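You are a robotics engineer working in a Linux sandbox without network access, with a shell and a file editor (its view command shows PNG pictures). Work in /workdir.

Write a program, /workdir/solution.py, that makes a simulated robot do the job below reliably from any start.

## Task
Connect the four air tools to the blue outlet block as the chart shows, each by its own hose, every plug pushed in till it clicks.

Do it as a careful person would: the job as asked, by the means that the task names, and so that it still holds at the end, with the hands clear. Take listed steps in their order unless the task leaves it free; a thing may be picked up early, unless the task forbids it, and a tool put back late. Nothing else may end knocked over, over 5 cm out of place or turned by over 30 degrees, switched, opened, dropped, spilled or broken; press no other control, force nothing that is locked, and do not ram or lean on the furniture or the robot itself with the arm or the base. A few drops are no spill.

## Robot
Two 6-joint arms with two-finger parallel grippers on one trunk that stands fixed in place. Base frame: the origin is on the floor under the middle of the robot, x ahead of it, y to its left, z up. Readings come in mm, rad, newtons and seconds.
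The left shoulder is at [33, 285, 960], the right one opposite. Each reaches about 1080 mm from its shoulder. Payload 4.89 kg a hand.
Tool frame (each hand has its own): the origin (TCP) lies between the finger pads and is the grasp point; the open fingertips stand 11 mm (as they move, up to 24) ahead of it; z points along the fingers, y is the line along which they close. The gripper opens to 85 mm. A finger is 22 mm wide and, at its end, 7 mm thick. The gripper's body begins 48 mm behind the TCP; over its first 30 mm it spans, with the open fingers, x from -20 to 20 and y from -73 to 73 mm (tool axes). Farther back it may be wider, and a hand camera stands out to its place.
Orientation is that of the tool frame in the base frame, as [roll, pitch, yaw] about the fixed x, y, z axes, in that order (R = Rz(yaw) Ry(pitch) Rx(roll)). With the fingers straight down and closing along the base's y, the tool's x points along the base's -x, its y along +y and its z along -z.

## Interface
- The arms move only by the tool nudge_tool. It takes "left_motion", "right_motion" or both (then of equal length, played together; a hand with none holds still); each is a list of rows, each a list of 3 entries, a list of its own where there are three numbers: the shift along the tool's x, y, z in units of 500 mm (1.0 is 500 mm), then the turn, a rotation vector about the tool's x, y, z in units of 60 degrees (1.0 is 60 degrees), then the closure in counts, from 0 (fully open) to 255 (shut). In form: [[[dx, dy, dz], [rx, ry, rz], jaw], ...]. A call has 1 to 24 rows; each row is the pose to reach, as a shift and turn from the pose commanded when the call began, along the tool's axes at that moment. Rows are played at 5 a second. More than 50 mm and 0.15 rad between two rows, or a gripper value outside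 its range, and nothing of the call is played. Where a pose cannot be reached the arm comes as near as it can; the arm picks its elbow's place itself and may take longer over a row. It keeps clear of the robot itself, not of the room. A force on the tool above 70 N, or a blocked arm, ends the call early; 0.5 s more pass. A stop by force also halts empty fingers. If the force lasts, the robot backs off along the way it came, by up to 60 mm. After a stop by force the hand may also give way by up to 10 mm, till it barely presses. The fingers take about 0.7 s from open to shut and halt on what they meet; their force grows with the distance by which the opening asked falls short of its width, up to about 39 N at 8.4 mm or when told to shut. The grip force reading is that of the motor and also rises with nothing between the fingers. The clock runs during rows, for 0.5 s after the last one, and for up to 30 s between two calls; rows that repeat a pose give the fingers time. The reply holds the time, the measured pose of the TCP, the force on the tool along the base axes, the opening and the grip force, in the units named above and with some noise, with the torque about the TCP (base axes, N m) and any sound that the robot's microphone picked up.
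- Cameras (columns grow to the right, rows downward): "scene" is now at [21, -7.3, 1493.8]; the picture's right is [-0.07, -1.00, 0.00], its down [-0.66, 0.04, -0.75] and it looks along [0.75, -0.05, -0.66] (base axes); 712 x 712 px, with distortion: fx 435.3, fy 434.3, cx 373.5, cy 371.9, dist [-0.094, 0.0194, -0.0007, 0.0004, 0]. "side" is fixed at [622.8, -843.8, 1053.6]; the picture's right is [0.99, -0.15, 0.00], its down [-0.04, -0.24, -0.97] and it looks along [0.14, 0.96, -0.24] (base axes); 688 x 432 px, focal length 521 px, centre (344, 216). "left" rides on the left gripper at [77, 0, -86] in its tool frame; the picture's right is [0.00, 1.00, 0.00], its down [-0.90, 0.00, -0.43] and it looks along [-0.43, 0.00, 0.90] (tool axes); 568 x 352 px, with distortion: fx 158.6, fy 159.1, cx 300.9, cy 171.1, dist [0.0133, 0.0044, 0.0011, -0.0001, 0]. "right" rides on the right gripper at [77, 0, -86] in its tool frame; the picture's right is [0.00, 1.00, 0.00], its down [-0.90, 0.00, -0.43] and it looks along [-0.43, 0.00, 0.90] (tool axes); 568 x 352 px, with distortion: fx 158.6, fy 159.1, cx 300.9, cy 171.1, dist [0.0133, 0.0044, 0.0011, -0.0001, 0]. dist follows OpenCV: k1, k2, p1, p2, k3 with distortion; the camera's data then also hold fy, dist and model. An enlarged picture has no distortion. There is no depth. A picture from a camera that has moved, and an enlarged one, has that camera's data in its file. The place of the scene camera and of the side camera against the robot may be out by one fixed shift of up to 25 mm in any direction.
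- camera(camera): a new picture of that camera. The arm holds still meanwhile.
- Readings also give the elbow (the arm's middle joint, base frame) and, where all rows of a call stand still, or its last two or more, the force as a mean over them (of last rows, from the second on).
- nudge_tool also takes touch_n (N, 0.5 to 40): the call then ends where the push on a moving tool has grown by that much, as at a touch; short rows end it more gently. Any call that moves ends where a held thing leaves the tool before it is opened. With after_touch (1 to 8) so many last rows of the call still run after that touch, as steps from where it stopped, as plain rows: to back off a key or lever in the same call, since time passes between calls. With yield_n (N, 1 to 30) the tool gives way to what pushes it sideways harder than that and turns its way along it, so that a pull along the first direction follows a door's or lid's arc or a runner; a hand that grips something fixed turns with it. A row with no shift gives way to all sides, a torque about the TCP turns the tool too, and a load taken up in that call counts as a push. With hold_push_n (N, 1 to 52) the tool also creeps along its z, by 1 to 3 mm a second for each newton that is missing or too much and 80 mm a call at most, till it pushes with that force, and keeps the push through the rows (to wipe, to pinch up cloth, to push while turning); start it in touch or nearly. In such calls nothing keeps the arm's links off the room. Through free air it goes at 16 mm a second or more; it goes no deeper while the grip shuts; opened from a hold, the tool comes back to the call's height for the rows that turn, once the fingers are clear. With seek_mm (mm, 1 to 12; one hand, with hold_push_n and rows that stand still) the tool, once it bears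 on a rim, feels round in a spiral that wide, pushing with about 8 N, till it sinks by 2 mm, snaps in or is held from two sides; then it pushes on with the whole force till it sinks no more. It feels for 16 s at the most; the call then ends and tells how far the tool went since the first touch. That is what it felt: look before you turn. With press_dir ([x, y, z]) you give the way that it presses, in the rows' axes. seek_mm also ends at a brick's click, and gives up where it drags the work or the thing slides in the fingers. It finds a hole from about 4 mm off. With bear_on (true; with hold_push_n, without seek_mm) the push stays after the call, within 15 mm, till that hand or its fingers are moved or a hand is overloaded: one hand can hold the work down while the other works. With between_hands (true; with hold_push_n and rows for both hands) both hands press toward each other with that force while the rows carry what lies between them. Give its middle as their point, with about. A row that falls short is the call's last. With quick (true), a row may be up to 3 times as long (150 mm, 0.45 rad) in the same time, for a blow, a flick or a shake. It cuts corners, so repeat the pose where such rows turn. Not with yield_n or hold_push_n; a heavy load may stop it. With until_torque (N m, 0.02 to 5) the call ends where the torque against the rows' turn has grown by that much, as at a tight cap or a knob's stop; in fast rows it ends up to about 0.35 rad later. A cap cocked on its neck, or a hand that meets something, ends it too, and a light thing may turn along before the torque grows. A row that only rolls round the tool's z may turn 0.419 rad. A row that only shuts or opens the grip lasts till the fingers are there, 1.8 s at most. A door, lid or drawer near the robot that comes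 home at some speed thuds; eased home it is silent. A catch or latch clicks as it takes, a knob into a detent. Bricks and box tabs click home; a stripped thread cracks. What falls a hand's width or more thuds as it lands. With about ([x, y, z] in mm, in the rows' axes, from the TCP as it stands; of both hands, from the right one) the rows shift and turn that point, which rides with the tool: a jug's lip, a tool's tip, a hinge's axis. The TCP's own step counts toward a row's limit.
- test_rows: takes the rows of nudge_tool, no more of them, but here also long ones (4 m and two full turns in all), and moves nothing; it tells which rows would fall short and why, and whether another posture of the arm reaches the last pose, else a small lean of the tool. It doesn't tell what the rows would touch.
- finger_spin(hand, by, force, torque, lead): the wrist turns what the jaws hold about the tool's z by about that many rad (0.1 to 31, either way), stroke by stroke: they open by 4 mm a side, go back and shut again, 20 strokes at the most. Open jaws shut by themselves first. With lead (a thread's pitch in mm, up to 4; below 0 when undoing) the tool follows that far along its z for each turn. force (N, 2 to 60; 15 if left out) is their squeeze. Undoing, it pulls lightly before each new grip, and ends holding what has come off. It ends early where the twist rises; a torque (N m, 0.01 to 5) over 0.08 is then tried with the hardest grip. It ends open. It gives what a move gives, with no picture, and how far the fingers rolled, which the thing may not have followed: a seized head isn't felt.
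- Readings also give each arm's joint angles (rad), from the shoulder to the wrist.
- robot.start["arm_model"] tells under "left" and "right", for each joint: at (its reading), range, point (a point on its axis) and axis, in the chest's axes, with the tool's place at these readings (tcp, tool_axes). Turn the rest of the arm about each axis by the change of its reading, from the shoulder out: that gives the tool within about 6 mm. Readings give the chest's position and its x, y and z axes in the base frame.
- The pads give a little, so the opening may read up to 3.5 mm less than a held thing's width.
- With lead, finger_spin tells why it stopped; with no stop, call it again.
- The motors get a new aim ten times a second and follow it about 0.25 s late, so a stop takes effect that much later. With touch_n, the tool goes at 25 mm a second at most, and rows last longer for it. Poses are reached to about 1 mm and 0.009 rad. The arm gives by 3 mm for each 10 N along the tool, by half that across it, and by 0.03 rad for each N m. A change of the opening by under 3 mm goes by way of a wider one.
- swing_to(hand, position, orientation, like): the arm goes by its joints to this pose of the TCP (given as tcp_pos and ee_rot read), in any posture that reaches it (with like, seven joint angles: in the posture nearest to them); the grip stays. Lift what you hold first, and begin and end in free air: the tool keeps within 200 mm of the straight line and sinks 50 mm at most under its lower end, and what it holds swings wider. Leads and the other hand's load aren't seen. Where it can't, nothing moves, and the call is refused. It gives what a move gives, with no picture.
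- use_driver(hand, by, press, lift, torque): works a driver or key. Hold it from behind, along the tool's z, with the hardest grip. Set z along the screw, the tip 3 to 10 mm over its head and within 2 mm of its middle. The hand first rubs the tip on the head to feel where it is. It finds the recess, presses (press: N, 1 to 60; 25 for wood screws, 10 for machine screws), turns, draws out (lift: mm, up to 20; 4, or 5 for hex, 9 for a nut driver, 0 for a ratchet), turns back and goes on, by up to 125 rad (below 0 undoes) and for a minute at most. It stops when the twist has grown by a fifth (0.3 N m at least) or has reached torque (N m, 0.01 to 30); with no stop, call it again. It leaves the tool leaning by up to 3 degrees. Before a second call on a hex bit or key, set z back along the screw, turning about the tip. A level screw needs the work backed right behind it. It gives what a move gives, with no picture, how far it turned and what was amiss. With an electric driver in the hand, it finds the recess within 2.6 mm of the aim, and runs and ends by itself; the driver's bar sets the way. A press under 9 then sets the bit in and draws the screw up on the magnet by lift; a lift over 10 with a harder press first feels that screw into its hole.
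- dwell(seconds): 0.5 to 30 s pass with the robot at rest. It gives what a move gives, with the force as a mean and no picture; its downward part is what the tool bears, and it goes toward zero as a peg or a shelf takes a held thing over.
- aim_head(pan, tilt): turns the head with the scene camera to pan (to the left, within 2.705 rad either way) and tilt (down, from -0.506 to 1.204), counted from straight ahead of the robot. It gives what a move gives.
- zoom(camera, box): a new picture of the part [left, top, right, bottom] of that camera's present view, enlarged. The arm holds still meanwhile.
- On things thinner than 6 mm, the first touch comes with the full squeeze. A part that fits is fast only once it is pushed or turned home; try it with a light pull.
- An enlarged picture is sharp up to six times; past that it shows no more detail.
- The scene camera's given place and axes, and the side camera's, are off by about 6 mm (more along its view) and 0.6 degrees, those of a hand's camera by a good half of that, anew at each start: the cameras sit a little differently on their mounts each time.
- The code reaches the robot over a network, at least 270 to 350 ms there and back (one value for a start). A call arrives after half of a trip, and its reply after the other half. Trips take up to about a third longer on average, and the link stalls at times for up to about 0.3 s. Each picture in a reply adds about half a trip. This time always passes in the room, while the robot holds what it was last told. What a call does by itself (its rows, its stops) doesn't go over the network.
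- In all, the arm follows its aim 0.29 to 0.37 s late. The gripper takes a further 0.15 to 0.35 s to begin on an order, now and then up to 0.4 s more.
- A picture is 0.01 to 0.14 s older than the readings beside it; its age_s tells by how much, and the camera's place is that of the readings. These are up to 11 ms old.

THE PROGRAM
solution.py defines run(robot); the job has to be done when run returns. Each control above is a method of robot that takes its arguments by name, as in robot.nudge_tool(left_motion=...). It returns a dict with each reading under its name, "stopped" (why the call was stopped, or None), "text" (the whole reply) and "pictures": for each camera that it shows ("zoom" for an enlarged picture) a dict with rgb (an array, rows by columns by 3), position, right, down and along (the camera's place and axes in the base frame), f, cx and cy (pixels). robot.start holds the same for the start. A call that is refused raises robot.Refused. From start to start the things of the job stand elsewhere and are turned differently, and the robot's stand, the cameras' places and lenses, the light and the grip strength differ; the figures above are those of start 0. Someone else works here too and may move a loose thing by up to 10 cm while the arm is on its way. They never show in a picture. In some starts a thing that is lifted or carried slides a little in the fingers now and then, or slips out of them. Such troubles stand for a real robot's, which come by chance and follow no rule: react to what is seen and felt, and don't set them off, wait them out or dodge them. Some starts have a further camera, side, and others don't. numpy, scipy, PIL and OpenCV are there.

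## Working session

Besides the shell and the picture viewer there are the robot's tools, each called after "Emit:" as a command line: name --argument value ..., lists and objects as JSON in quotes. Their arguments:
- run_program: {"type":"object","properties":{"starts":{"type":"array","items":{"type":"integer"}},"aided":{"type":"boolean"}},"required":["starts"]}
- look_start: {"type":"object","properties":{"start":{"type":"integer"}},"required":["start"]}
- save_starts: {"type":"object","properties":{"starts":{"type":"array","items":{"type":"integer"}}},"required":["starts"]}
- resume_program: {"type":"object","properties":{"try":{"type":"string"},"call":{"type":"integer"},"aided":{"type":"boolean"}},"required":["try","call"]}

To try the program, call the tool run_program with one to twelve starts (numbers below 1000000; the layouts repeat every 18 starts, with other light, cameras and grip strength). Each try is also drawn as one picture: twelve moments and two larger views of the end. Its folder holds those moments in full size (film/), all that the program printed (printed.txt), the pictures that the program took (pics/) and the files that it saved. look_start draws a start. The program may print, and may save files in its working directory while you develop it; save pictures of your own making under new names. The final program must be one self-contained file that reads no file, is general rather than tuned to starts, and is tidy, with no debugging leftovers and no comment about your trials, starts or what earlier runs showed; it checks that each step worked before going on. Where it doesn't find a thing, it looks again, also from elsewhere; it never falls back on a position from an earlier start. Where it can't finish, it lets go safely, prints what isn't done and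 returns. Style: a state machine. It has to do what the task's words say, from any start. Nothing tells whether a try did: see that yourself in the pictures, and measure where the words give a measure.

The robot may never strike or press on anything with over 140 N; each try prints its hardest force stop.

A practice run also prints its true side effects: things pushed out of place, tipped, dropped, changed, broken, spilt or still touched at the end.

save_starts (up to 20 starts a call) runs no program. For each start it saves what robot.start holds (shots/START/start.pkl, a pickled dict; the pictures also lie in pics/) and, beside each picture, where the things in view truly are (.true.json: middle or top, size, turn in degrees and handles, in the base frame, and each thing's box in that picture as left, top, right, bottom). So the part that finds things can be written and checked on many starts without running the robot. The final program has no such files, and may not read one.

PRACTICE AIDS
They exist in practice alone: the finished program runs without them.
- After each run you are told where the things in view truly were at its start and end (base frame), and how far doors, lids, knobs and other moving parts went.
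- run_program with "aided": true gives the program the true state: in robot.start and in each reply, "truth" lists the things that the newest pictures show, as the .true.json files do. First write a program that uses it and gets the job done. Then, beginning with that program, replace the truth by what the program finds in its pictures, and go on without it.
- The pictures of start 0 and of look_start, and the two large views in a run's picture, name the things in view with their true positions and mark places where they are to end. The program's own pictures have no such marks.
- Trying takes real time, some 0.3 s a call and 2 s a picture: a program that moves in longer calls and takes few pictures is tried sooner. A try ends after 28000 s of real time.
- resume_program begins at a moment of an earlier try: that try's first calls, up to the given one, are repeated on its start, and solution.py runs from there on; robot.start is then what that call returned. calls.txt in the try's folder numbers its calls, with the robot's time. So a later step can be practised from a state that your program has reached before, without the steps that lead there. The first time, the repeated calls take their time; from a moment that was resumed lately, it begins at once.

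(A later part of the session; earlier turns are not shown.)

```bash
cd /workdir; cat src/10_head.py src/20_view.py src/30_row.py src/40_chart.py
```

```text
"""Connect four air tools to the outlet block, each by its own hose, as the chart shows.

The program is a state machine (class Job).  It finds the row of couplers, reads the
chart and the labels, and calibrates the hand cameras on the couplers' holes.  Then it
repeats: survey the hoses, pick one plug, carry it, push it in till it snaps, try it
with a light pull.  A plug that the fingers cannot get at is first drawn to a free place.

Lengths are in mm, angles in rad, forces in N, all in the base frame unless said otherwise.
"""
import functools
import itertools
import math
from collections import Counter
from dataclasses import dataclass, replace

import cv2
import numpy as np
from scipy.optimize import least_squares
from scipy.spatial import cKDTree
from scipy.spatial.transform import Rotation

UP = np.array([0.0, 0.0, 1.0])
SIDE = {"left": 1, "right": -1}
HUE = {"red": 1.0, "yellow": 56.0, "green": 141.0, "blue": 225.0}
VIVID = {"red": 0.42, "yellow": 0.5, "green": 0.32, "blue": 0.43}
BRASS_HUE = 42.0

# The row of couplers: their places along it, from left to right, and their size.
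COUPLER_OFFSETS = np.array([225.5, 160.5, 75.0, 25.0, -25.0, -75.0, -160.5, -225.5])
OUTLETS, TOOLS = [2, 3, 4, 5], [0, 1, 6, 7]
COUPLER_HEIGHT, HOLE_WIDTH = 44.0, 8.0
# The part of the bench that things may lie on: how far it goes before the holes, and to either side.
BENCH_FRONT, BENCH_SIDE = 235.0, 430.0
# Where loose plugs are sought: how far ahead of the holes, how high over the bench, and at which pitches.
ON_BENCH = np.arange(-BENCH_FRONT - 10, 110, 3.0), [7, 14, 23, 34], [0.0]
OVER_EDGE = np.arange(-BENCH_FRONT - 110, -BENCH_FRONT, 4.0), np.arange(-280, 15, 5.0), [-0.5, -0.9, -1.3]

# A hose and its plugs.  A plug's centre is where its coloured boot meets its hexagon.
HOSE_LENGTH, HOSE_RADIUS = 440.0, 3.0
PLUG_RADIUS, NOSE_AHEAD, SHOULDER_AHEAD = 7.0, 22.0, 12.0
CONE_BEHIND, BOOT_BEHIND = 13.0, 21.0
TRACE_STEP = 8.0
# How far a hose's free plug can lie from the spot before the coupler that it is in.
TAUT_CHORD = 405.0

# The gripper: its openings, and its half widths (the gap aside) at some heights over the tips.
TIP_AHEAD = 24.0
FULL_GAP, CATCH_GAP, WIDE_GAP, PLUG_GAP, HOSE_GAP = 85.0, 45.0, 30.0, 21.0, 14.0
PROFILE_HEIGHT = [0.0, 7.0, 8.0, 38.0, 44.0, 50.0, 82.0]
PROFILE_X = [11.0, 11.0, 11.0, 11.0, 16.0, 17.0, 21.0]
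PROFILE_Y = [7.0, 7.0, 13.5, 13.5, 26.5, 35.0, 61.0]
# Grips on a plug, the best first: how far behind its centre, the hand's lean (degrees), and how far
# the fingertips stay short of the bench.  Only the firm ones will do for pushing it in.
FIRM_GRIPS = [(7, 0, 0), (7, 15, 0), (7, -15, 0), (12, 0, 0), (7, 0, 3.5), (12, 15, 0), (12, -15, 0), (12, 0, 3.5)]
LIGHT_GRIPS = [(behind, lean, short) for lean, short in ((0, 0), (15, 0), (-15, 0), (0, 3.5), (0, 7), (22, 0), (-22, 0),
                                                        (15, 3.5), (-15, 3.5), (30, 0), (-30, 0))
               for behind in (0, 7, 14, -7)]

# The arms: a wrist's links, the longest useful stretch of upper arm and forearm, and N per mm of give.
WRIST_BEHIND, WRIST_ASIDE, WRIST_LINK = 242.0, 134.0, 100.0
STRETCH, ROLL_LIMIT, STIFFNESS = 796.0, 2.85, 3.3
TILTS = np.radians([0.0, 6.0, 12.0])

# Heights over the bench for a carried plug and an empty hand; a nose's distance from its hole before the push.
CARRY_HEIGHT, TRAVEL_HEIGHT, STAND_OFF = 72.0, 125.0, 14.0
# The pull at which a hose counts as caught; it is well below what draws a plug out of its coupler.
SNAG_PULL = 6.0
# The pull on an open hand that shows a hose still clinging to a finger.
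CLINGING_PULL = 2.5
# The sharpest bend (rad per mm, see Planner.kink) that a connected hose is drawn into.
SHARPEST_KINK = 0.026
# The measure of hooking (see Planner.hooking) from which on a plug is first drawn out from under the other hoses.
TRAPPED = 1.1


def heading_vector(yaw, pitch=0.0):
    """Unit vectors of these headings and rises."""
    yaw, pitch = np.broadcast_arrays(yaw, pitch)
    return np.stack([np.cos(yaw) * np.cos(pitch), np.sin(yaw) * np.cos(pitch), np.sin(pitch)], -1)


def corners(*spans):
    """The corners of a box, as one array for each coordinate."""
    return np.array(list(itertools.product(*spans)), float).T


def unit(vector):
    return vector / (np.linalg.norm(vector, axis=-1, keepdims=True) + 1e-12)


def wrap(angle, middle=0.0):
    """The same angle, within half a turn of middle."""
    return (angle - middle + math.pi) % (2 * math.pi) - math.pi + middle


# ---------------------------------------------------------------------------------------
# Pictures
# ---------------------------------------------------------------------------------------

@dataclass
class View:
    """A picture with its camera."""

    rgb: np.ndarray
    origin: np.ndarray
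    axes: np.ndarray
    focal: np.ndarray
    centre: np.ndarray
    dist: np.ndarray

    @classmethod
    def of(cls, picture):
        return cls(np.asarray(picture["rgb"]), np.array(picture["position"], float),
                   np.array([picture["right"], picture["down"], picture["along"]], float),
                   np.array([picture["f"], picture.get("fy", picture["f"])], float),
                   np.array([picture["cx"], picture["cy"]], float) - 0.5,
                   np.array(picture.get("dist", np.zeros(5)), float))

    def remounted(self, mount):
        """The view with the camera shifted by mount[:3] and turned by mount[3:], in its own axes."""
        return replace(self, origin=self.origin + mount[:3] @ self.axes,
                       axes=Rotation.from_rotvec(mount[3:]).as_matrix() @ self.axes)

    def upright(self):
        """The view turned by half a turn, if it stands on its head."""
        if self.axes[1, 2] < 0:
            return self
        return replace(self, rgb=self.rgb[::-1, ::-1].copy(), axes=self.axes * [[-1], [-1], [1]],
                       centre=self.size - 1 - self.centre)

    @property
    def size(self):
        return np.array(self.rgb.shape[1::-1])

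    def scale(self, points):
        """Pixels per mm at these points."""
        return self.focal[0] / np.maximum((points - self.origin) @ self.axes[2], 1.0)

    def project(self, points):
        local = (np.asarray(points) - self.origin) @ self.axes.T
        flat = local[..., :2] / np.maximum(local[..., 2:], 1.0)
        if self.dist.any():
            radius2 = np.minimum((flat ** 2).sum(-1, keepdims=True), 5.0)
            flat = flat * (1 + self.dist[0] * radius2 + self.dist[1] * radius2 ** 2)
        return self.centre + self.focal * flat

    def shows(self, point, margin=8):
        pixel = self.project(point)
        return bool((pixel > margin).all() and (pixel < self.size - margin).all())

    def rays(self, pixels):
        flat = (np.asarray(pixels, float).reshape(-1, 1, 2) - self.centre) / self.focal
        flat = cv2.undistortPoints(flat, np.eye(3), self.dist)[:, 0]
        return unit(np.column_stack([flat, np.ones(len(flat))]) @ self.axes)

    def on_plane(self, pixels, point, normal=UP):
        """Where the rays of these pixels meet a plane."""
        rays = self.rays(pixels)
        return self.origin + rays * ((point - self.origin) @ normal / (rays @ normal))[:, None]

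    def sample(self, image, points, outside=0.0):
        """The values of a map of this picture at points in space."""
        pixels = self.project(points).astype(np.float32)
        flat = pixels.reshape(-1, 2)
        padded = np.resize(flat, (-(-len(flat) // 256), 256, 2))
        values = cv2.remap(image, padded, None, cv2.INTER_LINEAR, borderValue=float(outside))
        return values.ravel()[:len(flat)].reshape(pixels.shape[:-1])


def blur(image, sigma):
    return cv2.GaussianBlur(image.astype(np.float32), (0, 0), sigma)


def ramp(value, low, high):
    return np.clip((value - low) / (high - low), 0.0, 1.0)


class Colours:
    """Hue, colourfulness and brightness of a picture, balanced on its grey parts.  Colours darker than dim count less."""

    def __init__(self, rgb, dim=0.4):
        image = blur(rgb, 0.6)
        pixels = image[::3, ::3].reshape(-1, 3)
        white = np.full(3, 128.0)
        for tolerance in (0.4, 0.15):
            balanced = pixels * white.mean() / white
            top = balanced.max(1)
            grey = (top - balanced.min(1) < tolerance * top) & (top > 0.4 * np.percentile(top, 85))
            if grey.sum() > 50:
                white = np.median(pixels[grey], 0) + 1.0
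        red, green, blue = np.moveaxis(image / white, -1, 0).astype(np.float32)
        warm, lush = red - (green + blue) / 2, (green - blue) * math.sqrt(0.75)
        self.hue = np.degrees(np.arctan2(lush, warm))
        self.light = np.maximum(red, np.maximum(green, blue))
        self.vivid = np.hypot(warm, lush) / (self.light + dim)

    def near(self, hue, width):
        """1 where the hue is within width of the given one, fading out beyond."""
        return ramp(np.abs((self.hue - hue + 180) % 360 - 180), 1.5 * width, width)

    def share(self, colour):
        """How much of each pixel has the colour of this hose."""
        width = 9.0 if colour == "yellow" else 15.0
        return (ramp(self.vivid / VIVID[colour], 0.15, 0.95) * self.near(HUE[colour], width)).astype(np.float32)


def find_holes(view):
    """The pixel and width of each dark round hole in a brass face."""
    colours = Colours(view.rgb)
    brass = ((colours.vivid > 0.17) & (colours.near(BRASS_HUE, 18.0) > 0.5)).astype(np.uint8)
    red = blur(view.rgb[..., 0], 0.6)
    holes = []
    bright = cv2.morphologyEx(red, cv2.MORPH_CLOSE, np.ones((41, 41), np.uint8))
    for face in (brass, brass & (red > 0.6 * bright)):
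        outlines, nesting = cv2.findContours(face, cv2.RETR_CCOMP, cv2.CHAIN_APPROX_NONE)
        for outline, links in zip(outlines, nesting[0] if outlines else []):
            if links[3] < 0 or len(outline) < 16:
                continue
            middle, axes, _ = ellipse = cv2.fitEllipse(outline)
            inner, ring = np.zeros((2,) + face.shape, np.uint8)
            cv2.ellipse(inner, (middle, (0.6 * axes[0], 0.6 * axes[1]), ellipse[2]), 1, -1)
            cv2.ellipse(ring, (middle, (1.4 * axes[0], 1.4 * axes[1]), ellipse[2]), 1, 2)
            if (cv2.contourArea(outline) > 0.92 * math.pi * axes[0] * axes[1] / 4
                    and min(axes) > 0.35 * max(axes) and inner.any() and ring.any()
                    and np.median(red[inner > 0]) < 0.8 * np.median(red[ring > 0])
                    and all(math.dist(middle, other[:2]) > width / 2 for *other, width in holes)):
                holes.append((*middle, max(axes)))
    return np.array(holes).reshape(-1, 3)


# ---------------------------------------------------------------------------------------
# The row of couplers
# ---------------------------------------------------------------------------------------

@dataclass
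class Row:
    """The couplers: middle of the row of holes, and the heading in which plugs go in."""

    middle: np.ndarray
    yaw: float
    offsets: np.ndarray

    @property
    def bench(self):
        return self.middle[2] - COUPLER_HEIGHT

    @property
    def axes(self):
        return np.array([heading_vector(self.yaw), heading_vector(self.yaw + math.pi / 2), UP])

    @property
    def holes(self):
        return self.middle + np.outer(self.offsets, self.axes[1])

    def point(self, ahead, left, height):
        """From the row's own frame (ahead of the holes, to the left, over the bench)."""
        local = np.stack(np.broadcast_arrays(ahead, left, height), -1)
        return self.middle + (local - COUPLER_HEIGHT * UP) @ self.axes

    def local(self, points):
        return (points - self.middle) @ self.axes.T + COUPLER_HEIGHT * UP

    def inset(self, points):
        """How far these points are from the bench's edges; below 0 beyond them."""
        local = self.local(points)
        return np.minimum(local[..., 0] + BENCH_FRONT, BENCH_SIDE - np.abs(local[..., 1]))

    def boxes(self):
        """The block, the holders and the couplers, as spans in the row's own frame."""
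        boxes = [((21, 64), (-109, 109), (0, 77)), ((11, 70), (-124, 124), (0, 5))]
        for index, left in enumerate(self.offsets):
            boxes.append(((0, 22 if index in OUTLETS else 44), (left - 10, left + 10), (33, 53)))
            if index in TOOLS:
                boxes.append(((10, 80), (left - 30, left + 30), (0, 27)))
                boxes.append(((41, 66), (left - 26, left + 26), (0, 63)))
        return boxes

    def solid(self):
        """Points that fill those boxes."""
        grids = [np.meshgrid(*[np.linspace(low, high, 2 + int((high - low) / 6)) for low, high in box])
                 for box in self.boxes()]
        return np.concatenate([self.point(*grid).reshape(-1, 3) for grid in grids])


def block_candidates(view):
    """Pixel boxes of the broad blue things in a wide picture, those with most brass on them first."""
    colours = Colours(view.rgb)
    blue = ((colours.near(HUE["blue"] + 2, 10.0) > 0.5) & (colours.vivid > 0.12)).astype(np.uint8)
    blue = cv2.morphologyEx(blue, cv2.MORPH_CLOSE, np.ones((3, 13), np.uint8))
    blue = cv2.morphologyEx(blue, cv2.MORPH_OPEN, np.ones((11, 11), np.uint8))
    count, labels, stats, _ = cv2.connectedComponentsWithStats(blue)
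    brass = np.bincount(labels.ravel(), (colours.near(BRASS_HUE, 15.0) * colours.vivid).ravel(), count)
    ranked = sorted(range(1, count), key=lambda k: -brass[k])
    return [np.array([left, top, left + width, top + height], float) for left, top, width, height, _ in stats[ranked[:4]]]


def row_from_outlets(view):
    """The row, from four evenly spaced holes in a picture of the block; None if they aren't there."""
    holes = find_holes(view)
    best, least = None, 0.4
    for four in itertools.combinations(holes[np.argsort(holes[:, 0])][:9], 4):
        pixels = np.array(four)[:, :2]
        span = COUPLER_OFFSETS[OUTLETS[0]] - COUPLER_OFFSETS[OUTLETS[-1]]
        scale = math.dist(pixels[0], pixels[-1]) / span
        if abs(np.median(np.array(four)[:, 2]) / scale - HOLE_WIDTH) > 2.5:
            continue
        ray = view.rays(pixels.mean(0))[0]
        guess = view.origin + ray * view.focal[0] / scale / (ray @ view.axes[2])
        fit = least_squares(lambda x: (view.project(Row(x[:3], x[3], COUPLER_OFFSETS).holes[OUTLETS])
                                       - pixels).ravel() / scale, [*guess, 0.0], x_scale=[1, 1, 1, 0.01])
        if np.abs(fit.fun).max() < least + 0.4:
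            best, least = Row(fit.x[:3], fit.x[3], COUPLER_OFFSETS), np.abs(fit.fun).max() - 0.4
    return best


def match_holes(row, views):
    """Sightings (hand, view, coupler, pixel) of the holes in the hands' views; the row may be well off."""
    found = [(hand, view, find_holes(view)) for hand, view in views]

    def misses(view, holes, shifts):
        """For each shift, each found hole's distance (mm) from each coupler."""
        points = row.holes + shifts[:, None]
        scale = view.scale(points)[:, None]
        apart = np.linalg.norm(view.project(points)[:, None] - holes[:, None, :2], axis=-1) / scale
        return np.where(np.abs(holes[:, None, 2] / scale / HOLE_WIDTH - 1.2) < 0.5, apart, np.inf)

    shifts = corners(*[np.arange(-42, 43, 6)] * 3).T
    shift = shifts[[sum(np.minimum(misses(view, holes, shifts).min(-1), 16).sum(-1) for _, view, holes in found).argmin()]]
    return [(hand, view, int(apart.argmin()), hole[:2]) for hand, view, holes in found
            for hole, apart in zip(holes, misses(view, holes, shift)[0]) if apart.min() < 16]


def adjust(row, sightings):
    """Fit the row and each hand camera's mount to sightings (hand, view, coupler, pixel).

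    Returns the row, the mounts and each sighting's remaining error in mm.
    """
    def unpack(x):
        fitted = Row(row.middle + x[:3], row.yaw + x[3] / 200, COUPLER_OFFSETS + x[4:12])
        return fitted, {hand: x[k:k + 6] / [1, 1, 1, 200, 200, 200] for hand, k in zip(SIDE, (12, 18))}

    def errors(x):
        fitted, mounts = unpack(x)
        holes = fitted.holes
        return np.array([(view.remounted(mounts[hand]).project(holes[index]) - pixel) / view.scale(holes[index])
                         for hand, view, index, pixel in sightings])

    spread = np.r_[[50.0] * 3, 20.0, [0.5] * 8, [5.0] * 3, [2.0] * 3, [5.0] * 3, [2.0] * 3]
    x = np.zeros(24)
    for softness in (20.0, 2.0):
        x = least_squares(lambda x: np.r_[errors(x).ravel() / 0.15, x / spread], x,
                          loss="soft_l1", f_scale=softness).x
    return *unpack(x), np.linalg.norm(errors(x), axis=1)


# ---------------------------------------------------------------------------------------
# The chart and the labels
# ---------------------------------------------------------------------------------------

def chart_bars(view):
    """The chart's coloured bars from the top down, as (colour, left pixel, right pixel); or None."""
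    colours, choices = Colours(view.rgb), []
    for colour in HUE:
        mask = (colours.share(colour) > 0.45).astype(np.uint8)
        bars = []
        for outline in cv2.findContours(mask, cv2.RETR_EXTERNAL, cv2.CHAIN_APPROX_NONE)[0]:
            middle, sides, angle = cv2.minAreaRect(outline)
            length, width = max(sides), min(sides)
            if length > 30 and 6 * width < length < 30 * width and cv2.contourArea(outline) > 0.6 * length * width:
                turn = math.radians(angle if sides[0] > sides[1] else angle + 90)
                half = heading_vector(turn)[:2] * math.copysign(length / 2, math.cos(turn))
                bars.append((colour, middle - half, middle + half))
        choices.append(bars)

    def unevenness(bars):
        ends = np.array([bar[1:] for bar in bars])
        return np.abs(np.diff(ends, 2, axis=0)).max() / math.dist(*ends[0])

    stacks = [sorted(bars, key=lambda bar: bar[1][1]) for bars in itertools.product(*choices)]
    return min((bars for bars in stacks if unevenness(bars) < 0.1), key=unevenness, default=None)


def word_shape(patch):
    """The dark lettering of a patch of plain ground, cut out and brought to one size; or None."""
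    if min(patch.shape) < 8:
        return None
    ground, ink = np.percentile(patch, [85, 3])
    lettering = ramp(patch, ground, ink - 1e-3)
    rows = np.flatnonzero(lettering.mean(1) > 0.5 * np.percentile(lettering.mean(1), 85))
    if ink > 0.7 * ground or len(rows) < 5:
        return None
    lettering = lettering[rows[0]:rows[-1] + 1]
    columns = np.flatnonzero(lettering.max(0) > 0.55)
    if len(columns) < 10:
        return None
    shape = blur(cv2.resize(lettering[:, columns[0]:columns[-1] + 1], (96, 16), interpolation=cv2.INTER_AREA), 0.9)
    return (shape - shape.mean()) / shape.std()


def biggest_patch(grey, mask, margin):
    """The part of grey within the biggest blob of mask, less a margin in parts of its height."""
    count, _, stats, _ = cv2.connectedComponentsWithStats(mask.astype(np.uint8))
    if count < 2:
        return grey[:0]
    left, top, width, height, _ = max(stats[1:], key=lambda stat: stat[2] * stat[3])
    edge = round(margin * height)
    return grey[top + edge:top + height - edge, left + edge // 2 + 1:left + width - edge // 2 - 1]


def chart_words(view, bars):
    """For each bar, the shapes of the words in the frames at its left and right ends."""
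    grid = np.array([[(0, line), (1, line)] for line in range(len(bars))], float).reshape(-1, 2)
    to_pixels = cv2.findHomography(grid, np.array([bar[1:] for bar in bars]).reshape(-1, 2))[0]
    grey = view.rgb.astype(np.float32).mean(-1)
    words = []
    for line in range(len(bars)):
        words.append([])
        for low, high in ((-0.7, 0.04), (0.96, 1.95)):
            mesh = np.dstack(np.meshgrid(np.arange(low, high, 0.004), line + np.arange(-0.5, 0.5, 0.0125)))
            strip = cv2.remap(grey, cv2.perspectiveTransform(mesh, to_pixels).astype(np.float32), None, cv2.INTER_CUBIC)
            paper = cv2.morphologyEx(strip, cv2.MORPH_CLOSE, np.ones((25, 25), np.uint8))
            inside = np.pad(strip > 0.84 * paper, 1, constant_values=True).astype(np.uint8)
            cv2.floodFill(inside, None, (0, 0), 0)
            words[-1].append(word_shape(biggest_patch(strip, inside[1:-1, 1:-1], 0.1)))
    return words


def label_word(view, row, coupler):
    """The shape of the word on the white label on top of a coupler's block or holder."""
    near, far, height, half = (19, 62, 77, 24.5) if coupler in OUTLETS else (34, 74, 61, 31)
    left, ahead = np.meshgrid(row.offsets[coupler] + np.arange(half, -half, -0.25), np.arange(far, near, -0.3))
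    strip = view.sample(view.rgb.min(-1).astype(np.float32), row.point(ahead, left, height))
    white = strip > 0.8 * np.percentile(strip, 93)
    return word_shape(biggest_patch(strip, cv2.morphologyEx(white.astype(np.uint8), cv2.MORPH_OPEN, np.ones((3, 3))), 0.1))


def word_distance(one, other):
    """How unlike two words look, when their letters may differ in width."""
    cost = ((one.T[:, None] - other.T[None]) ** 2).mean(-1)
    total = np.full((len(cost) + 2,) * 2, np.inf)
    total[1, 1] = 0.0
    for i, line in enumerate(cost, start=2):
        before = cost[max(i - 3, 0)]
        total[i, 2:] = 2 * line + np.minimum.reduce([total[i - 1, 1:-1], total[i - 1, :-2] + np.roll(line, 1),
                                                     total[i - 2, 1:-1] + before])
    return total[-1, -1] / len(cost) / 2


def pair_words(on_chart, on_labels):
    """For each word of the chart the number of its label; None unless one pairing is clearly the best."""
    if any(word is None for word in [*on_chart, *on_labels]):
        return None
    cost = np.array([[word_distance(word, label) for label in on_labels] for word in on_chart])
    lines = np.arange(len(cost))
    best, second = sorted(itertools.permutations(lines), key=lambda order: cost[lines, order].sum())[:2]
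    clear = cost[lines, second].sum() - cost[lines, best].sum() > 0.03
    return best if clear and cost[lines, best].max() < 0.7 else None


def read_connections(chart_view, label_views, row):
    """For each hose colour its two couplers, the left one first; None if something can't be read."""
    bars = chart_bars(chart_view)
    if bars is None:
        return None
    words = chart_words(chart_view, bars)
    couplers = []
    for end, group in enumerate((OUTLETS, TOOLS)):
        labels = [label_word(label_views[k], row, k) for k in group]
        order = pair_words([pair[end] for pair in words], labels)
        if order is None:
            return None
        couplers.append([group[k] for k in order])
    return {bar[0]: sorted(pair) for bar, *pair in zip(bars, *couplers)}
```

```bash
cd /workdir; cat src/50_hoses.py src/60_body.py
```

```text
# ---------------------------------------------------------------------------------------
# Hoses and plugs
# ---------------------------------------------------------------------------------------

@dataclass
class Plug:
    """A plug's centre, the way its nose points, and how well the pictures bear that out (0 to 1)."""

    centre: np.ndarray
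    yaw: float
    pitch: float = 0.0
    quality: float = 0.0

    @property
    def axis(self):
        return heading_vector(self.yaw, self.pitch)

    @property
    def seen(self):
        return self.quality > 0.4

    def trail(self):
        """The first points of its hose's line."""
        return self.centre - np.outer(TRACE_STEP * np.arange(4), self.axis)

    def points(self):
        return self.centre + np.outer(np.linspace(-CONE_BEHIND, SHOULDER_AHEAD + 3, 8), self.axis)


@dataclass
class Hose:
    """A hose's middle line, from plugs[0] to plugs[1], and the coupler that each nose is in, if any."""

    colour: str
    line: np.ndarray
    plugs: list
    seats: list

    def from_end(self, end):
        """The same hose, with that end first."""
        return Hose(self.colour, self.line[::-1], self.plugs[::-1], self.seats[::-1]) if end else self

    @property
    def whole(self):
        return all(plug.seen for plug in self.plugs)


class Sight:
    """A view, with where the hoses' colours are in it."""

    def __init__(self, view, dim=0.4):
        self.view = view
        self.colours = Colours(view.rgb, dim)
        self.share = {colour: self.colours.share(colour) for colour in HUE}

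    def clues(self, colour, row):
        """Two maps for a hose: how thick its colour lies, and odds that are above 0 on it and 0 where it may hide."""
        def grown(mask, width):
            return cv2.dilate(mask.astype(np.uint8), np.ones((width, width), np.uint8)) > 0

        fixtures = np.zeros(self.view.rgb.shape[:2], np.uint8)
        for box in row.boxes():
            outline = cv2.convexHull(self.view.project(row.point(*corners(*box))).round().astype(np.int32))
            cv2.fillConvexPoly(fixtures, outline, 1)
        share, scale = self.share[colour], self.view.scale(row.point(-100, 0, 0))
        if colour == "blue":  # The block is blue too, but darker.
            share = np.where(grown(fixtures, 5), share * ramp(self.colours.light, 0.65, 0.9), share)
        kernel = np.ones((2 * round(15 * scale) + 1,) * 2)
        broad = grown(cv2.morphologyEx((share > 0.3).astype(np.uint8), cv2.MORPH_OPEN, kernel), 7)
        others = sum(self.share[other] for other in HUE if other != colour)
        hidden = np.where(fixtures, -0.7, np.where(grown(others > 0.4, 3), 0.0, -1.2))
        odds = np.maximum(-1.2 + 1.9 * ramp(blur(share, 1.0), 0.0, 0.8) ** 0.6, hidden)
        return blur(share * ~broad, 4 * scale), np.where(broad, 0.0, odds).astype(np.float32)


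def boot_contrast(sights, colour, centres, yaws, pitches):
    """For plugs in these poses near one place, how well the boot fills this colour's outline (0 to 1)."""
    along = np.tile([-1.5, -4.0, -6.5, -9.0, -11.5, -15.0, -17.0, -19.0, -24.0], 2)[:, None]
    flank_side = np.repeat([1, -1], len(along) // 2)[:, None]
    radius = np.interp(-along, [CONE_BEHIND, BOOT_BEHIND], [PLUG_RADIUS, HOSE_RADIUS])
    round_rim = np.linspace(0.6, math.pi - 0.6, 7)[:, None]
    place, centre, axis = centres.mean(0), centres[:, None], heading_vector(yaws, pitches)[:, None]
    contrasts = []
    for sight in sights:
        view, scale = sight.view, sight.view.scale(place)
        if view.shows(place):
            share, soft = blur(sight.share[colour], max(0.5, 0.8 * scale)), max(1.3, 1.3 / scale)
            side = np.cross(axis, unit(centre - view.origin))
            sine, side = np.maximum(np.linalg.norm(side, axis=-1, keepdims=True), 0.4), unit(side)
            flank = centre + along * axis + radius * flank_side * side
            rim = centre + PLUG_RADIUS * (np.cos(round_rim) * side + np.sin(round_rim) * np.cross(axis, side))
            contrasts.append(sum(
                weight * (view.sample(share, edge - soft * outward) - view.sample(share, edge + soft * outward)).mean(1)
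                for edge, outward, weight in ((flank, flank_side * side, 0.65), (rim, axis / sine, 0.35))))
    return np.mean(contrasts, axis=0) if contrasts else np.zeros(len(centres))


def fit_plug(sights, colour, guess, spread, floor):
    """The plug near guess that suits the views best, found by drawing ever closer samples.

    spread is how far off the guess may be: along the plug, sideways, upward, in yaw and in pitch.
    """
    frame = np.array([heading_vector(guess.yaw), heading_vector(guess.yaw + math.pi / 2), UP])

    def poses(offsets):
        return guess.centre + offsets[..., :3] @ frame, guess.yaw + offsets[..., 3], guess.pitch + offsets[..., 4]

    random = np.random.default_rng(0)
    middle, cover = np.zeros(5), np.diag(np.square(spread))
    for count in (1200, 500, 300, 250, 250, 250, 250):
        offsets = random.multivariate_normal(middle, cover, count)
        offsets[:, 2] = np.maximum(offsets[:, 2], floor + PLUG_RADIUS - guess.centre[2])
        merit = boot_contrast(sights, colour, *poses(offsets)) - 0.008 * np.square(offsets / spread).sum(1)
        best = offsets[np.argsort(-merit)[:25]]
        middle, cover = best.mean(0), 1.3 * np.cov(best.T) + np.diag(np.square(spread)) / 2500
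    return Plug(*poses(middle), float(boot_contrast(sights, colour, *poses(middle[None]))[0]))


def plug_in_coupler(sights, row, colour, coupler):
    """The plug of this colour whose nose is in a coupler, or None."""
    home = Plug(row.point(-SHOULDER_AHEAD - 4, row.offsets[coupler], COUPLER_HEIGHT), row.yaw)
    plug = fit_plug(sights, colour, home, [6.0, 0.8, 0.8, 0.04, 0.06], row.bench)
    nose = plug.centre + NOSE_AHEAD * plug.axis - row.holes[coupler]
    return plug if plug.seen and nose @ row.axes[0] > -4 and np.abs(row.axes[1:] @ nose).max() < 5 else None


def loose_plugs(sights, thick, row, colour, taken, zone):
    """The plugs of this colour in a zone apart from those taken, the surest first.  They are sought where it lies thickest."""
    ahead, heights, pitches = zone
    spots = row.point(*np.meshgrid(ahead, np.arange(-520, 520, 3.0), heights)).reshape(-1, 3)
    values = np.array([sight.view.sample(image, spots, np.nan) for sight, image in zip(sights, thick)])
    promise = np.nansum(values, axis=0) / np.maximum(np.isfinite(values).sum(0), 2)
    angles, floor, plugs = corners(np.arange(0, 2 * math.pi, 0.2), pitches), row.bench + heights[0] - PLUG_RADIUS, []
    for plug in taken:
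        promise[np.linalg.norm(spots - plug.centre + 10 * plug.axis, axis=1) < 40] = 0.0
    while len(plugs) < 6 and promise.max() > 0.35 and len(taken) + sum(plug.quality > 0.55 for plug in plugs) < 2:
        spot = spots[promise.argmax()]
        centres = spot + 8 * heading_vector(*angles)
        best = boot_contrast(sights, colour, centres, *angles).argmax()
        plugs.append(fit_plug(sights, colour, Plug(centres[best], *angles[:, best]), [4.0, 3.0, 4.0, 0.25, 0.12], floor))
        promise[np.linalg.norm((spots - spot) * [1, 1, 0.5], axis=1) < 22] = 0.0
    distinct = []
    for plug in sorted(plugs, key=lambda plug: -plug.quality):
        if (plug.seen and row.local(plug.centre)[0] > ahead[0] - 2
                and all(math.dist(plug.centre, other.centre) > 13 for other in taken + distinct)):
            distinct.append(plug)
    return distinct


def follow(support, plug, floor, goals):
    """The line from a plug along its hose that gathers most support (a beam search); it ends at any of the goals."""
    bends = np.array(list(itertools.product([-0.7, -0.4, -0.22, -0.1, 0, 0.1, 0.22, 0.4, 0.7], [-0.6, -0.2, 0, 0.2, 0.6])))
    best = plug.trail()
    lines, angles, scores, most = best[None], np.array([[plug.yaw + math.pi, -plug.pitch]]), np.zeros(1), 0.0
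    for _ in range(round((HOSE_LENGTH + BOOT_BEHIND) / TRACE_STEP) + 2):
        parent = np.repeat(np.arange(len(lines)), len(bends))
        last, bend = lines[parent, -1], np.tile(bends, (len(lines), 1))
        angles = angles[parent] + bend
        lowest = np.arcsin(np.clip((floor + HOSE_RADIUS - last[:, 2]) / TRACE_STEP, -1.0, 0.5))
        angles[:, 1] = np.clip(angles[:, 1], lowest, 1.5)
        tips = last + TRACE_STEP * heading_vector(*angles.T)
        scores = (scores[parent] + (support(tips) + support((tips + last) / 2)) / 2
                  - np.square(bend) @ [2.5, 3.0] - 0.002 * (tips[:, 2] - floor) - 0.5)
        order = np.argsort(-scores)[:2500]
        cells = np.round(tips[order] / 1.3).astype(np.int64) @ [1, 4000, 16000000]
        keep = order[np.sort(np.unique(cells, return_index=True)[1])[:200]]
        lines, angles = np.concatenate([lines[parent[keep]], tips[keep, None]], axis=1), angles[keep]
        doubled = np.linalg.norm(lines[:, :-3] - lines[:, -1:], axis=-1).min(1) < 7
        scores = scores[keep] - 3.0 * doubled
        leader = lines[scores.argmax()]
        if any(math.dist(leader[-1], goal) < 9 for goal in goals):
            return leader
        if scores.max() > most:
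            best, most = leader, scores.max()
        elif scores.max() < most - 15:
            break
    return best


def far_end(sights, row, colour, line):
    """The line and the plug at its end.  A hose that hangs over the edge is taken as going straight on."""
    over = np.flatnonzero(row.inset(line[8:]) < 0)
    line = line[:8 + over[0]] if len(over) else line
    step = line[-1] - line[-4]
    tip = Plug(line[-1], math.atan2(step[1], step[0]))
    if row.inset(tip.centre) > 20:
        return line, fit_plug(sights, colour, tip, [7.0, 3.0, 6.0, 0.3, 0.3], row.bench)
    missing = (HOSE_LENGTH + 2 * BOOT_BEHIND) / TRACE_STEP - len(line)
    line = np.vstack([line, tip.centre + np.outer(TRACE_STEP * np.arange(1, missing), tip.axis)])
    return line, replace(tip, centre=line[-1])


def joined(line, onward):
    """A line, cut where it comes nearest to another's first point, and led straight on into that other."""
    line = line[:max(np.linalg.norm(line - onward[0], axis=1).argmin() + 1, 4)]
    bridge = np.linspace(line[-1], onward[0], round(math.dist(line[-1], onward[0]) / TRACE_STEP) + 1)
    return np.vstack([line[:-1], bridge[:-1], onward])


def find_hose(sights, front_sights, row, colour, couplers):
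    """Find a hose's plugs and trace it from one to the other; None if neither is seen on the bench."""
    thick, odds = zip(*(sight.clues(colour, row) for sight in sights))

    def support(points):
        return sum(sight.view.sample(image, points) for sight, image in zip(sights, odds))

    ends = [(plug, coupler) for coupler in couplers if (plug := plug_in_coupler(sights, row, colour, coupler))]
    ends += [(plug, None) for plug in loose_plugs(sights, thick, row, colour, [plug for plug, _ in ends], ON_BENCH)]
    if not ends:
        return None
    plugs, seats = map(list, zip(*ends[:2]))
    line = follow(support, plugs[0], row.bench, [plug.centre - 4 * TRACE_STEP * plug.axis for plug in plugs[1:]])
    if len(plugs) == 2:
        back = follow(support, plugs[1], row.bench, line[len(line) // 3:])
        return Hose(colour, joined(line, back[::-1]), plugs, seats)
    line, plug = far_end(sights, row, colour, line)
    if front_sights and not plug.seen:
        thick = [sight.clues(colour, row)[0] for sight in front_sights]
        for plug in loose_plugs(front_sights, thick, row, colour, plugs, OVER_EDGE)[:1]:
            line = joined(line[:8 + np.count_nonzero(row.inset(line[8:]) > 0)], plug.trail()[::-1])
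    return Hose(colour, line, [plugs[0], plug], [*seats, None])


# ---------------------------------------------------------------------------------------
# Arms and cameras
# ---------------------------------------------------------------------------------------

class Body:
    """The robot's arms and cameras, driven by poses in the base frame."""

    def __init__(self, robot):
        self.robot = robot
        self.reading = start = robot.start
        self.sounds = ""
        self.wide = {name: View.of(picture) for name, picture in start["pictures"].items()}
        self.mount = {name: np.zeros(6) for name in self.wide}
        self.gap_asked = dict.fromkeys(SIDE, FULL_GAP)
        self.aim = {hand: Pose(np.zeros(3)) for hand in SIDE}
        self.aim_axes, self.lens, self.shoulders = {}, {}, {}
        for hand in SIDE:
            self.take_over(hand)
            tcp, axes = self.measured(hand)
            self.lens[hand] = (axes @ (self.wide[hand].origin - tcp), self.wide[hand].axes @ axes.T)
            self.shoulders[hand] = (np.array(start["chest position"])
                                    + np.array(start["arm_model"][hand]["point"][0]) @ start["chest axes"])

    def call(self, name, **arguments):
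        reply = getattr(self.robot, name)(**arguments)
        if "left_tcp_pos" in reply:
            self.reading = reply
        self.sounds += str(reply.get("heard") or "")
        return reply

    def measured(self, hand):
        """The TCP and the tool's axes (rows) as last read."""
        axes = Rotation.from_euler("xyz", self.reading[hand + "_ee_rot"]).as_matrix().T
        return np.array(self.reading[hand + "_tcp_pos"], float), axes

    def pose(self, hand):
        tcp, axes = self.measured(hand)
        yaw = wrap(math.atan2(axes[1, 1], axes[1, 0]) - math.pi / 2, self.aim[hand].yaw)
        return Pose(tcp, yaw, math.asin(axes[2] @ heading_vector(yaw)), math.asin(axes[1, 2]))

    def take_over(self, hand):
        """Count further moves from where the hand is measured to be."""
        self.aim[hand], self.aim_axes[hand] = self.pose(hand), self.measured(hand)[1]

    def force(self, hand):
        return np.array(self.reading.get(hand + "_mean force", self.reading[hand + "_force"]), float)

    def gap(self, hand):
        return float(self.reading[hand + "_finger_gap"])

    def move(self, paths, step=45.0, wait=0, rest=0, gaps=None, **options):
        """Wait some rows, move the hands through lists of poses, rest some rows.  False if they end short."""
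        self.gap_asked.update(gaps or {})
        plans = {}
        for hand, path in paths.items():
            last = self.aim[hand]
            plans[hand] = [last] * wait
            for goal in path:
                angle = math.dist(goal.angles, last.angles)
                count = max(1, math.ceil(max(math.dist(goal.tcp, last.tcp) / step, angle / 0.13)))
                plans[hand] += [last.toward(goal, (k + 1) / count) for k in range(count)]
                last = goal
        total = max(map(len, plans.values())) + rest
        for first in range(0, total, 24):
            motions = {}
            for hand, plan in plans.items():
                poses = [plan[min(k, len(plan) - 1)] for k in range(first, min(total, first + 24))]
                motions[hand + "_motion"] = [self.row_for(hand, pose) for pose in poses]
                self.aim[hand], self.aim_axes[hand] = poses[-1], poses[-1].axes
            if self.call("nudge_tool", **motions, **options)["stopped"] or any(map(self.astray, paths)):
                for hand in paths:
                    self.take_over(hand)
                return False
        return True

    def astray(self, hand, leeway=30.0):
        """Whether a hand, or a point 150 mm from it, is farther than this from where it was sent."""
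        tcp, axes = self.measured(hand)
        return max(math.dist(tcp, self.aim[hand].tcp), 150 * np.abs(axes - self.aim_axes[hand]).max()) > leeway

    def row_for(self, hand, pose):
        axes = self.aim_axes[hand]
        shift = axes @ (pose.tcp - self.aim[hand].tcp) / 500
        turn = Rotation.from_matrix(axes @ pose.axes.T).as_rotvec() / math.radians(60)
        closure = np.interp(self.gap_asked[hand], [0, 13.3, 27, 35, FULL_GAP], [255, 215, 175, 150, 0])
        return [shift.tolist(), turn.tolist(), round(closure)]

    def settle(self, hand, goal):
        """Go to a pose nearby, taking out what earlier moves have left undone.  True if there."""
        for _ in range(3):
            tcp, axes = self.measured(hand)
            if math.dist(tcp, goal.tcp) < 1.2 and np.abs(axes - goal.axes).max() < 0.02:
                break
            self.take_over(hand)
            self.move({hand: [goal]}, step=6.0, rest=1)
        return math.dist(self.measured(hand)[0], goal.tcp) < 2.5

    def push_along(self, hand, way, tare):
        """How hard the hand pushes along a way; below 0 if it pulls."""
        return (tare - self.force(hand)) @ way

    def ease(self, hand, way, tare, limit):
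        """Draw the hand back along a way, by a few small steps at most, till its push is under limit.  True if it is."""
        for _ in range(5):
            excess = self.push_along(hand, way, tare) - limit
            if excess < 0:
                return True
            self.move({hand: [self.aim[hand].shifted(-way * (excess + 1.8) / STIFFNESS)]}, step=1.5, rest=2)
        return self.push_along(hand, way, tare) < limit

    def camera_pose(self, hand, eye, yaw, tilt):
        """The pose that has the hand's camera at this point."""
        pose = Pose(eye, yaw, tilt)
        return pose.shifted(-self.lens[hand][0] @ pose.axes)

    def look(self, camera):
        self.wide[camera] = View.of(self.call("camera", camera=camera)["pictures"][camera])
        return self.wide[camera].remounted(self.mount[camera])

    def zoom(self, camera, box):
        """An enlarged picture of at least this box, as far as the camera's field goes."""
        size = self.wide[camera].size
        box = np.clip(np.reshape(box, (2, 2)), 0, size)
        half = size * np.clip(((box[1] - box[0]) / size).max(), 1 / 6, 0.98) / 2
        middle = np.clip(box.mean(0), half, size - half)
        reply = self.call("zoom", camera=camera, box=[round(v) for v in (*(middle - half), *(middle + half))])
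        return View.of(reply["pictures"]["zoom"]).remounted(self.mount[camera])

    def zoom_on(self, camera, points):
        """An enlarged picture that holds these points."""
        view = self.wide[camera]
        if camera in SIDE:
            (tcp, axes), (offset, lens_axes) = self.measured(camera), self.lens[camera]
            view = replace(view, origin=tcp + offset @ axes, axes=lens_axes @ axes)
        pixels = view.remounted(self.mount[camera]).project(np.reshape(points, (-1, 3)))
        return self.zoom(camera, [pixels.min(0), pixels.max(0)])

    def zoom_round(self, camera, point, reach):
        return self.zoom_on(camera, point + corners(*[(-reach, reach)] * 2, (0,)).T)
```

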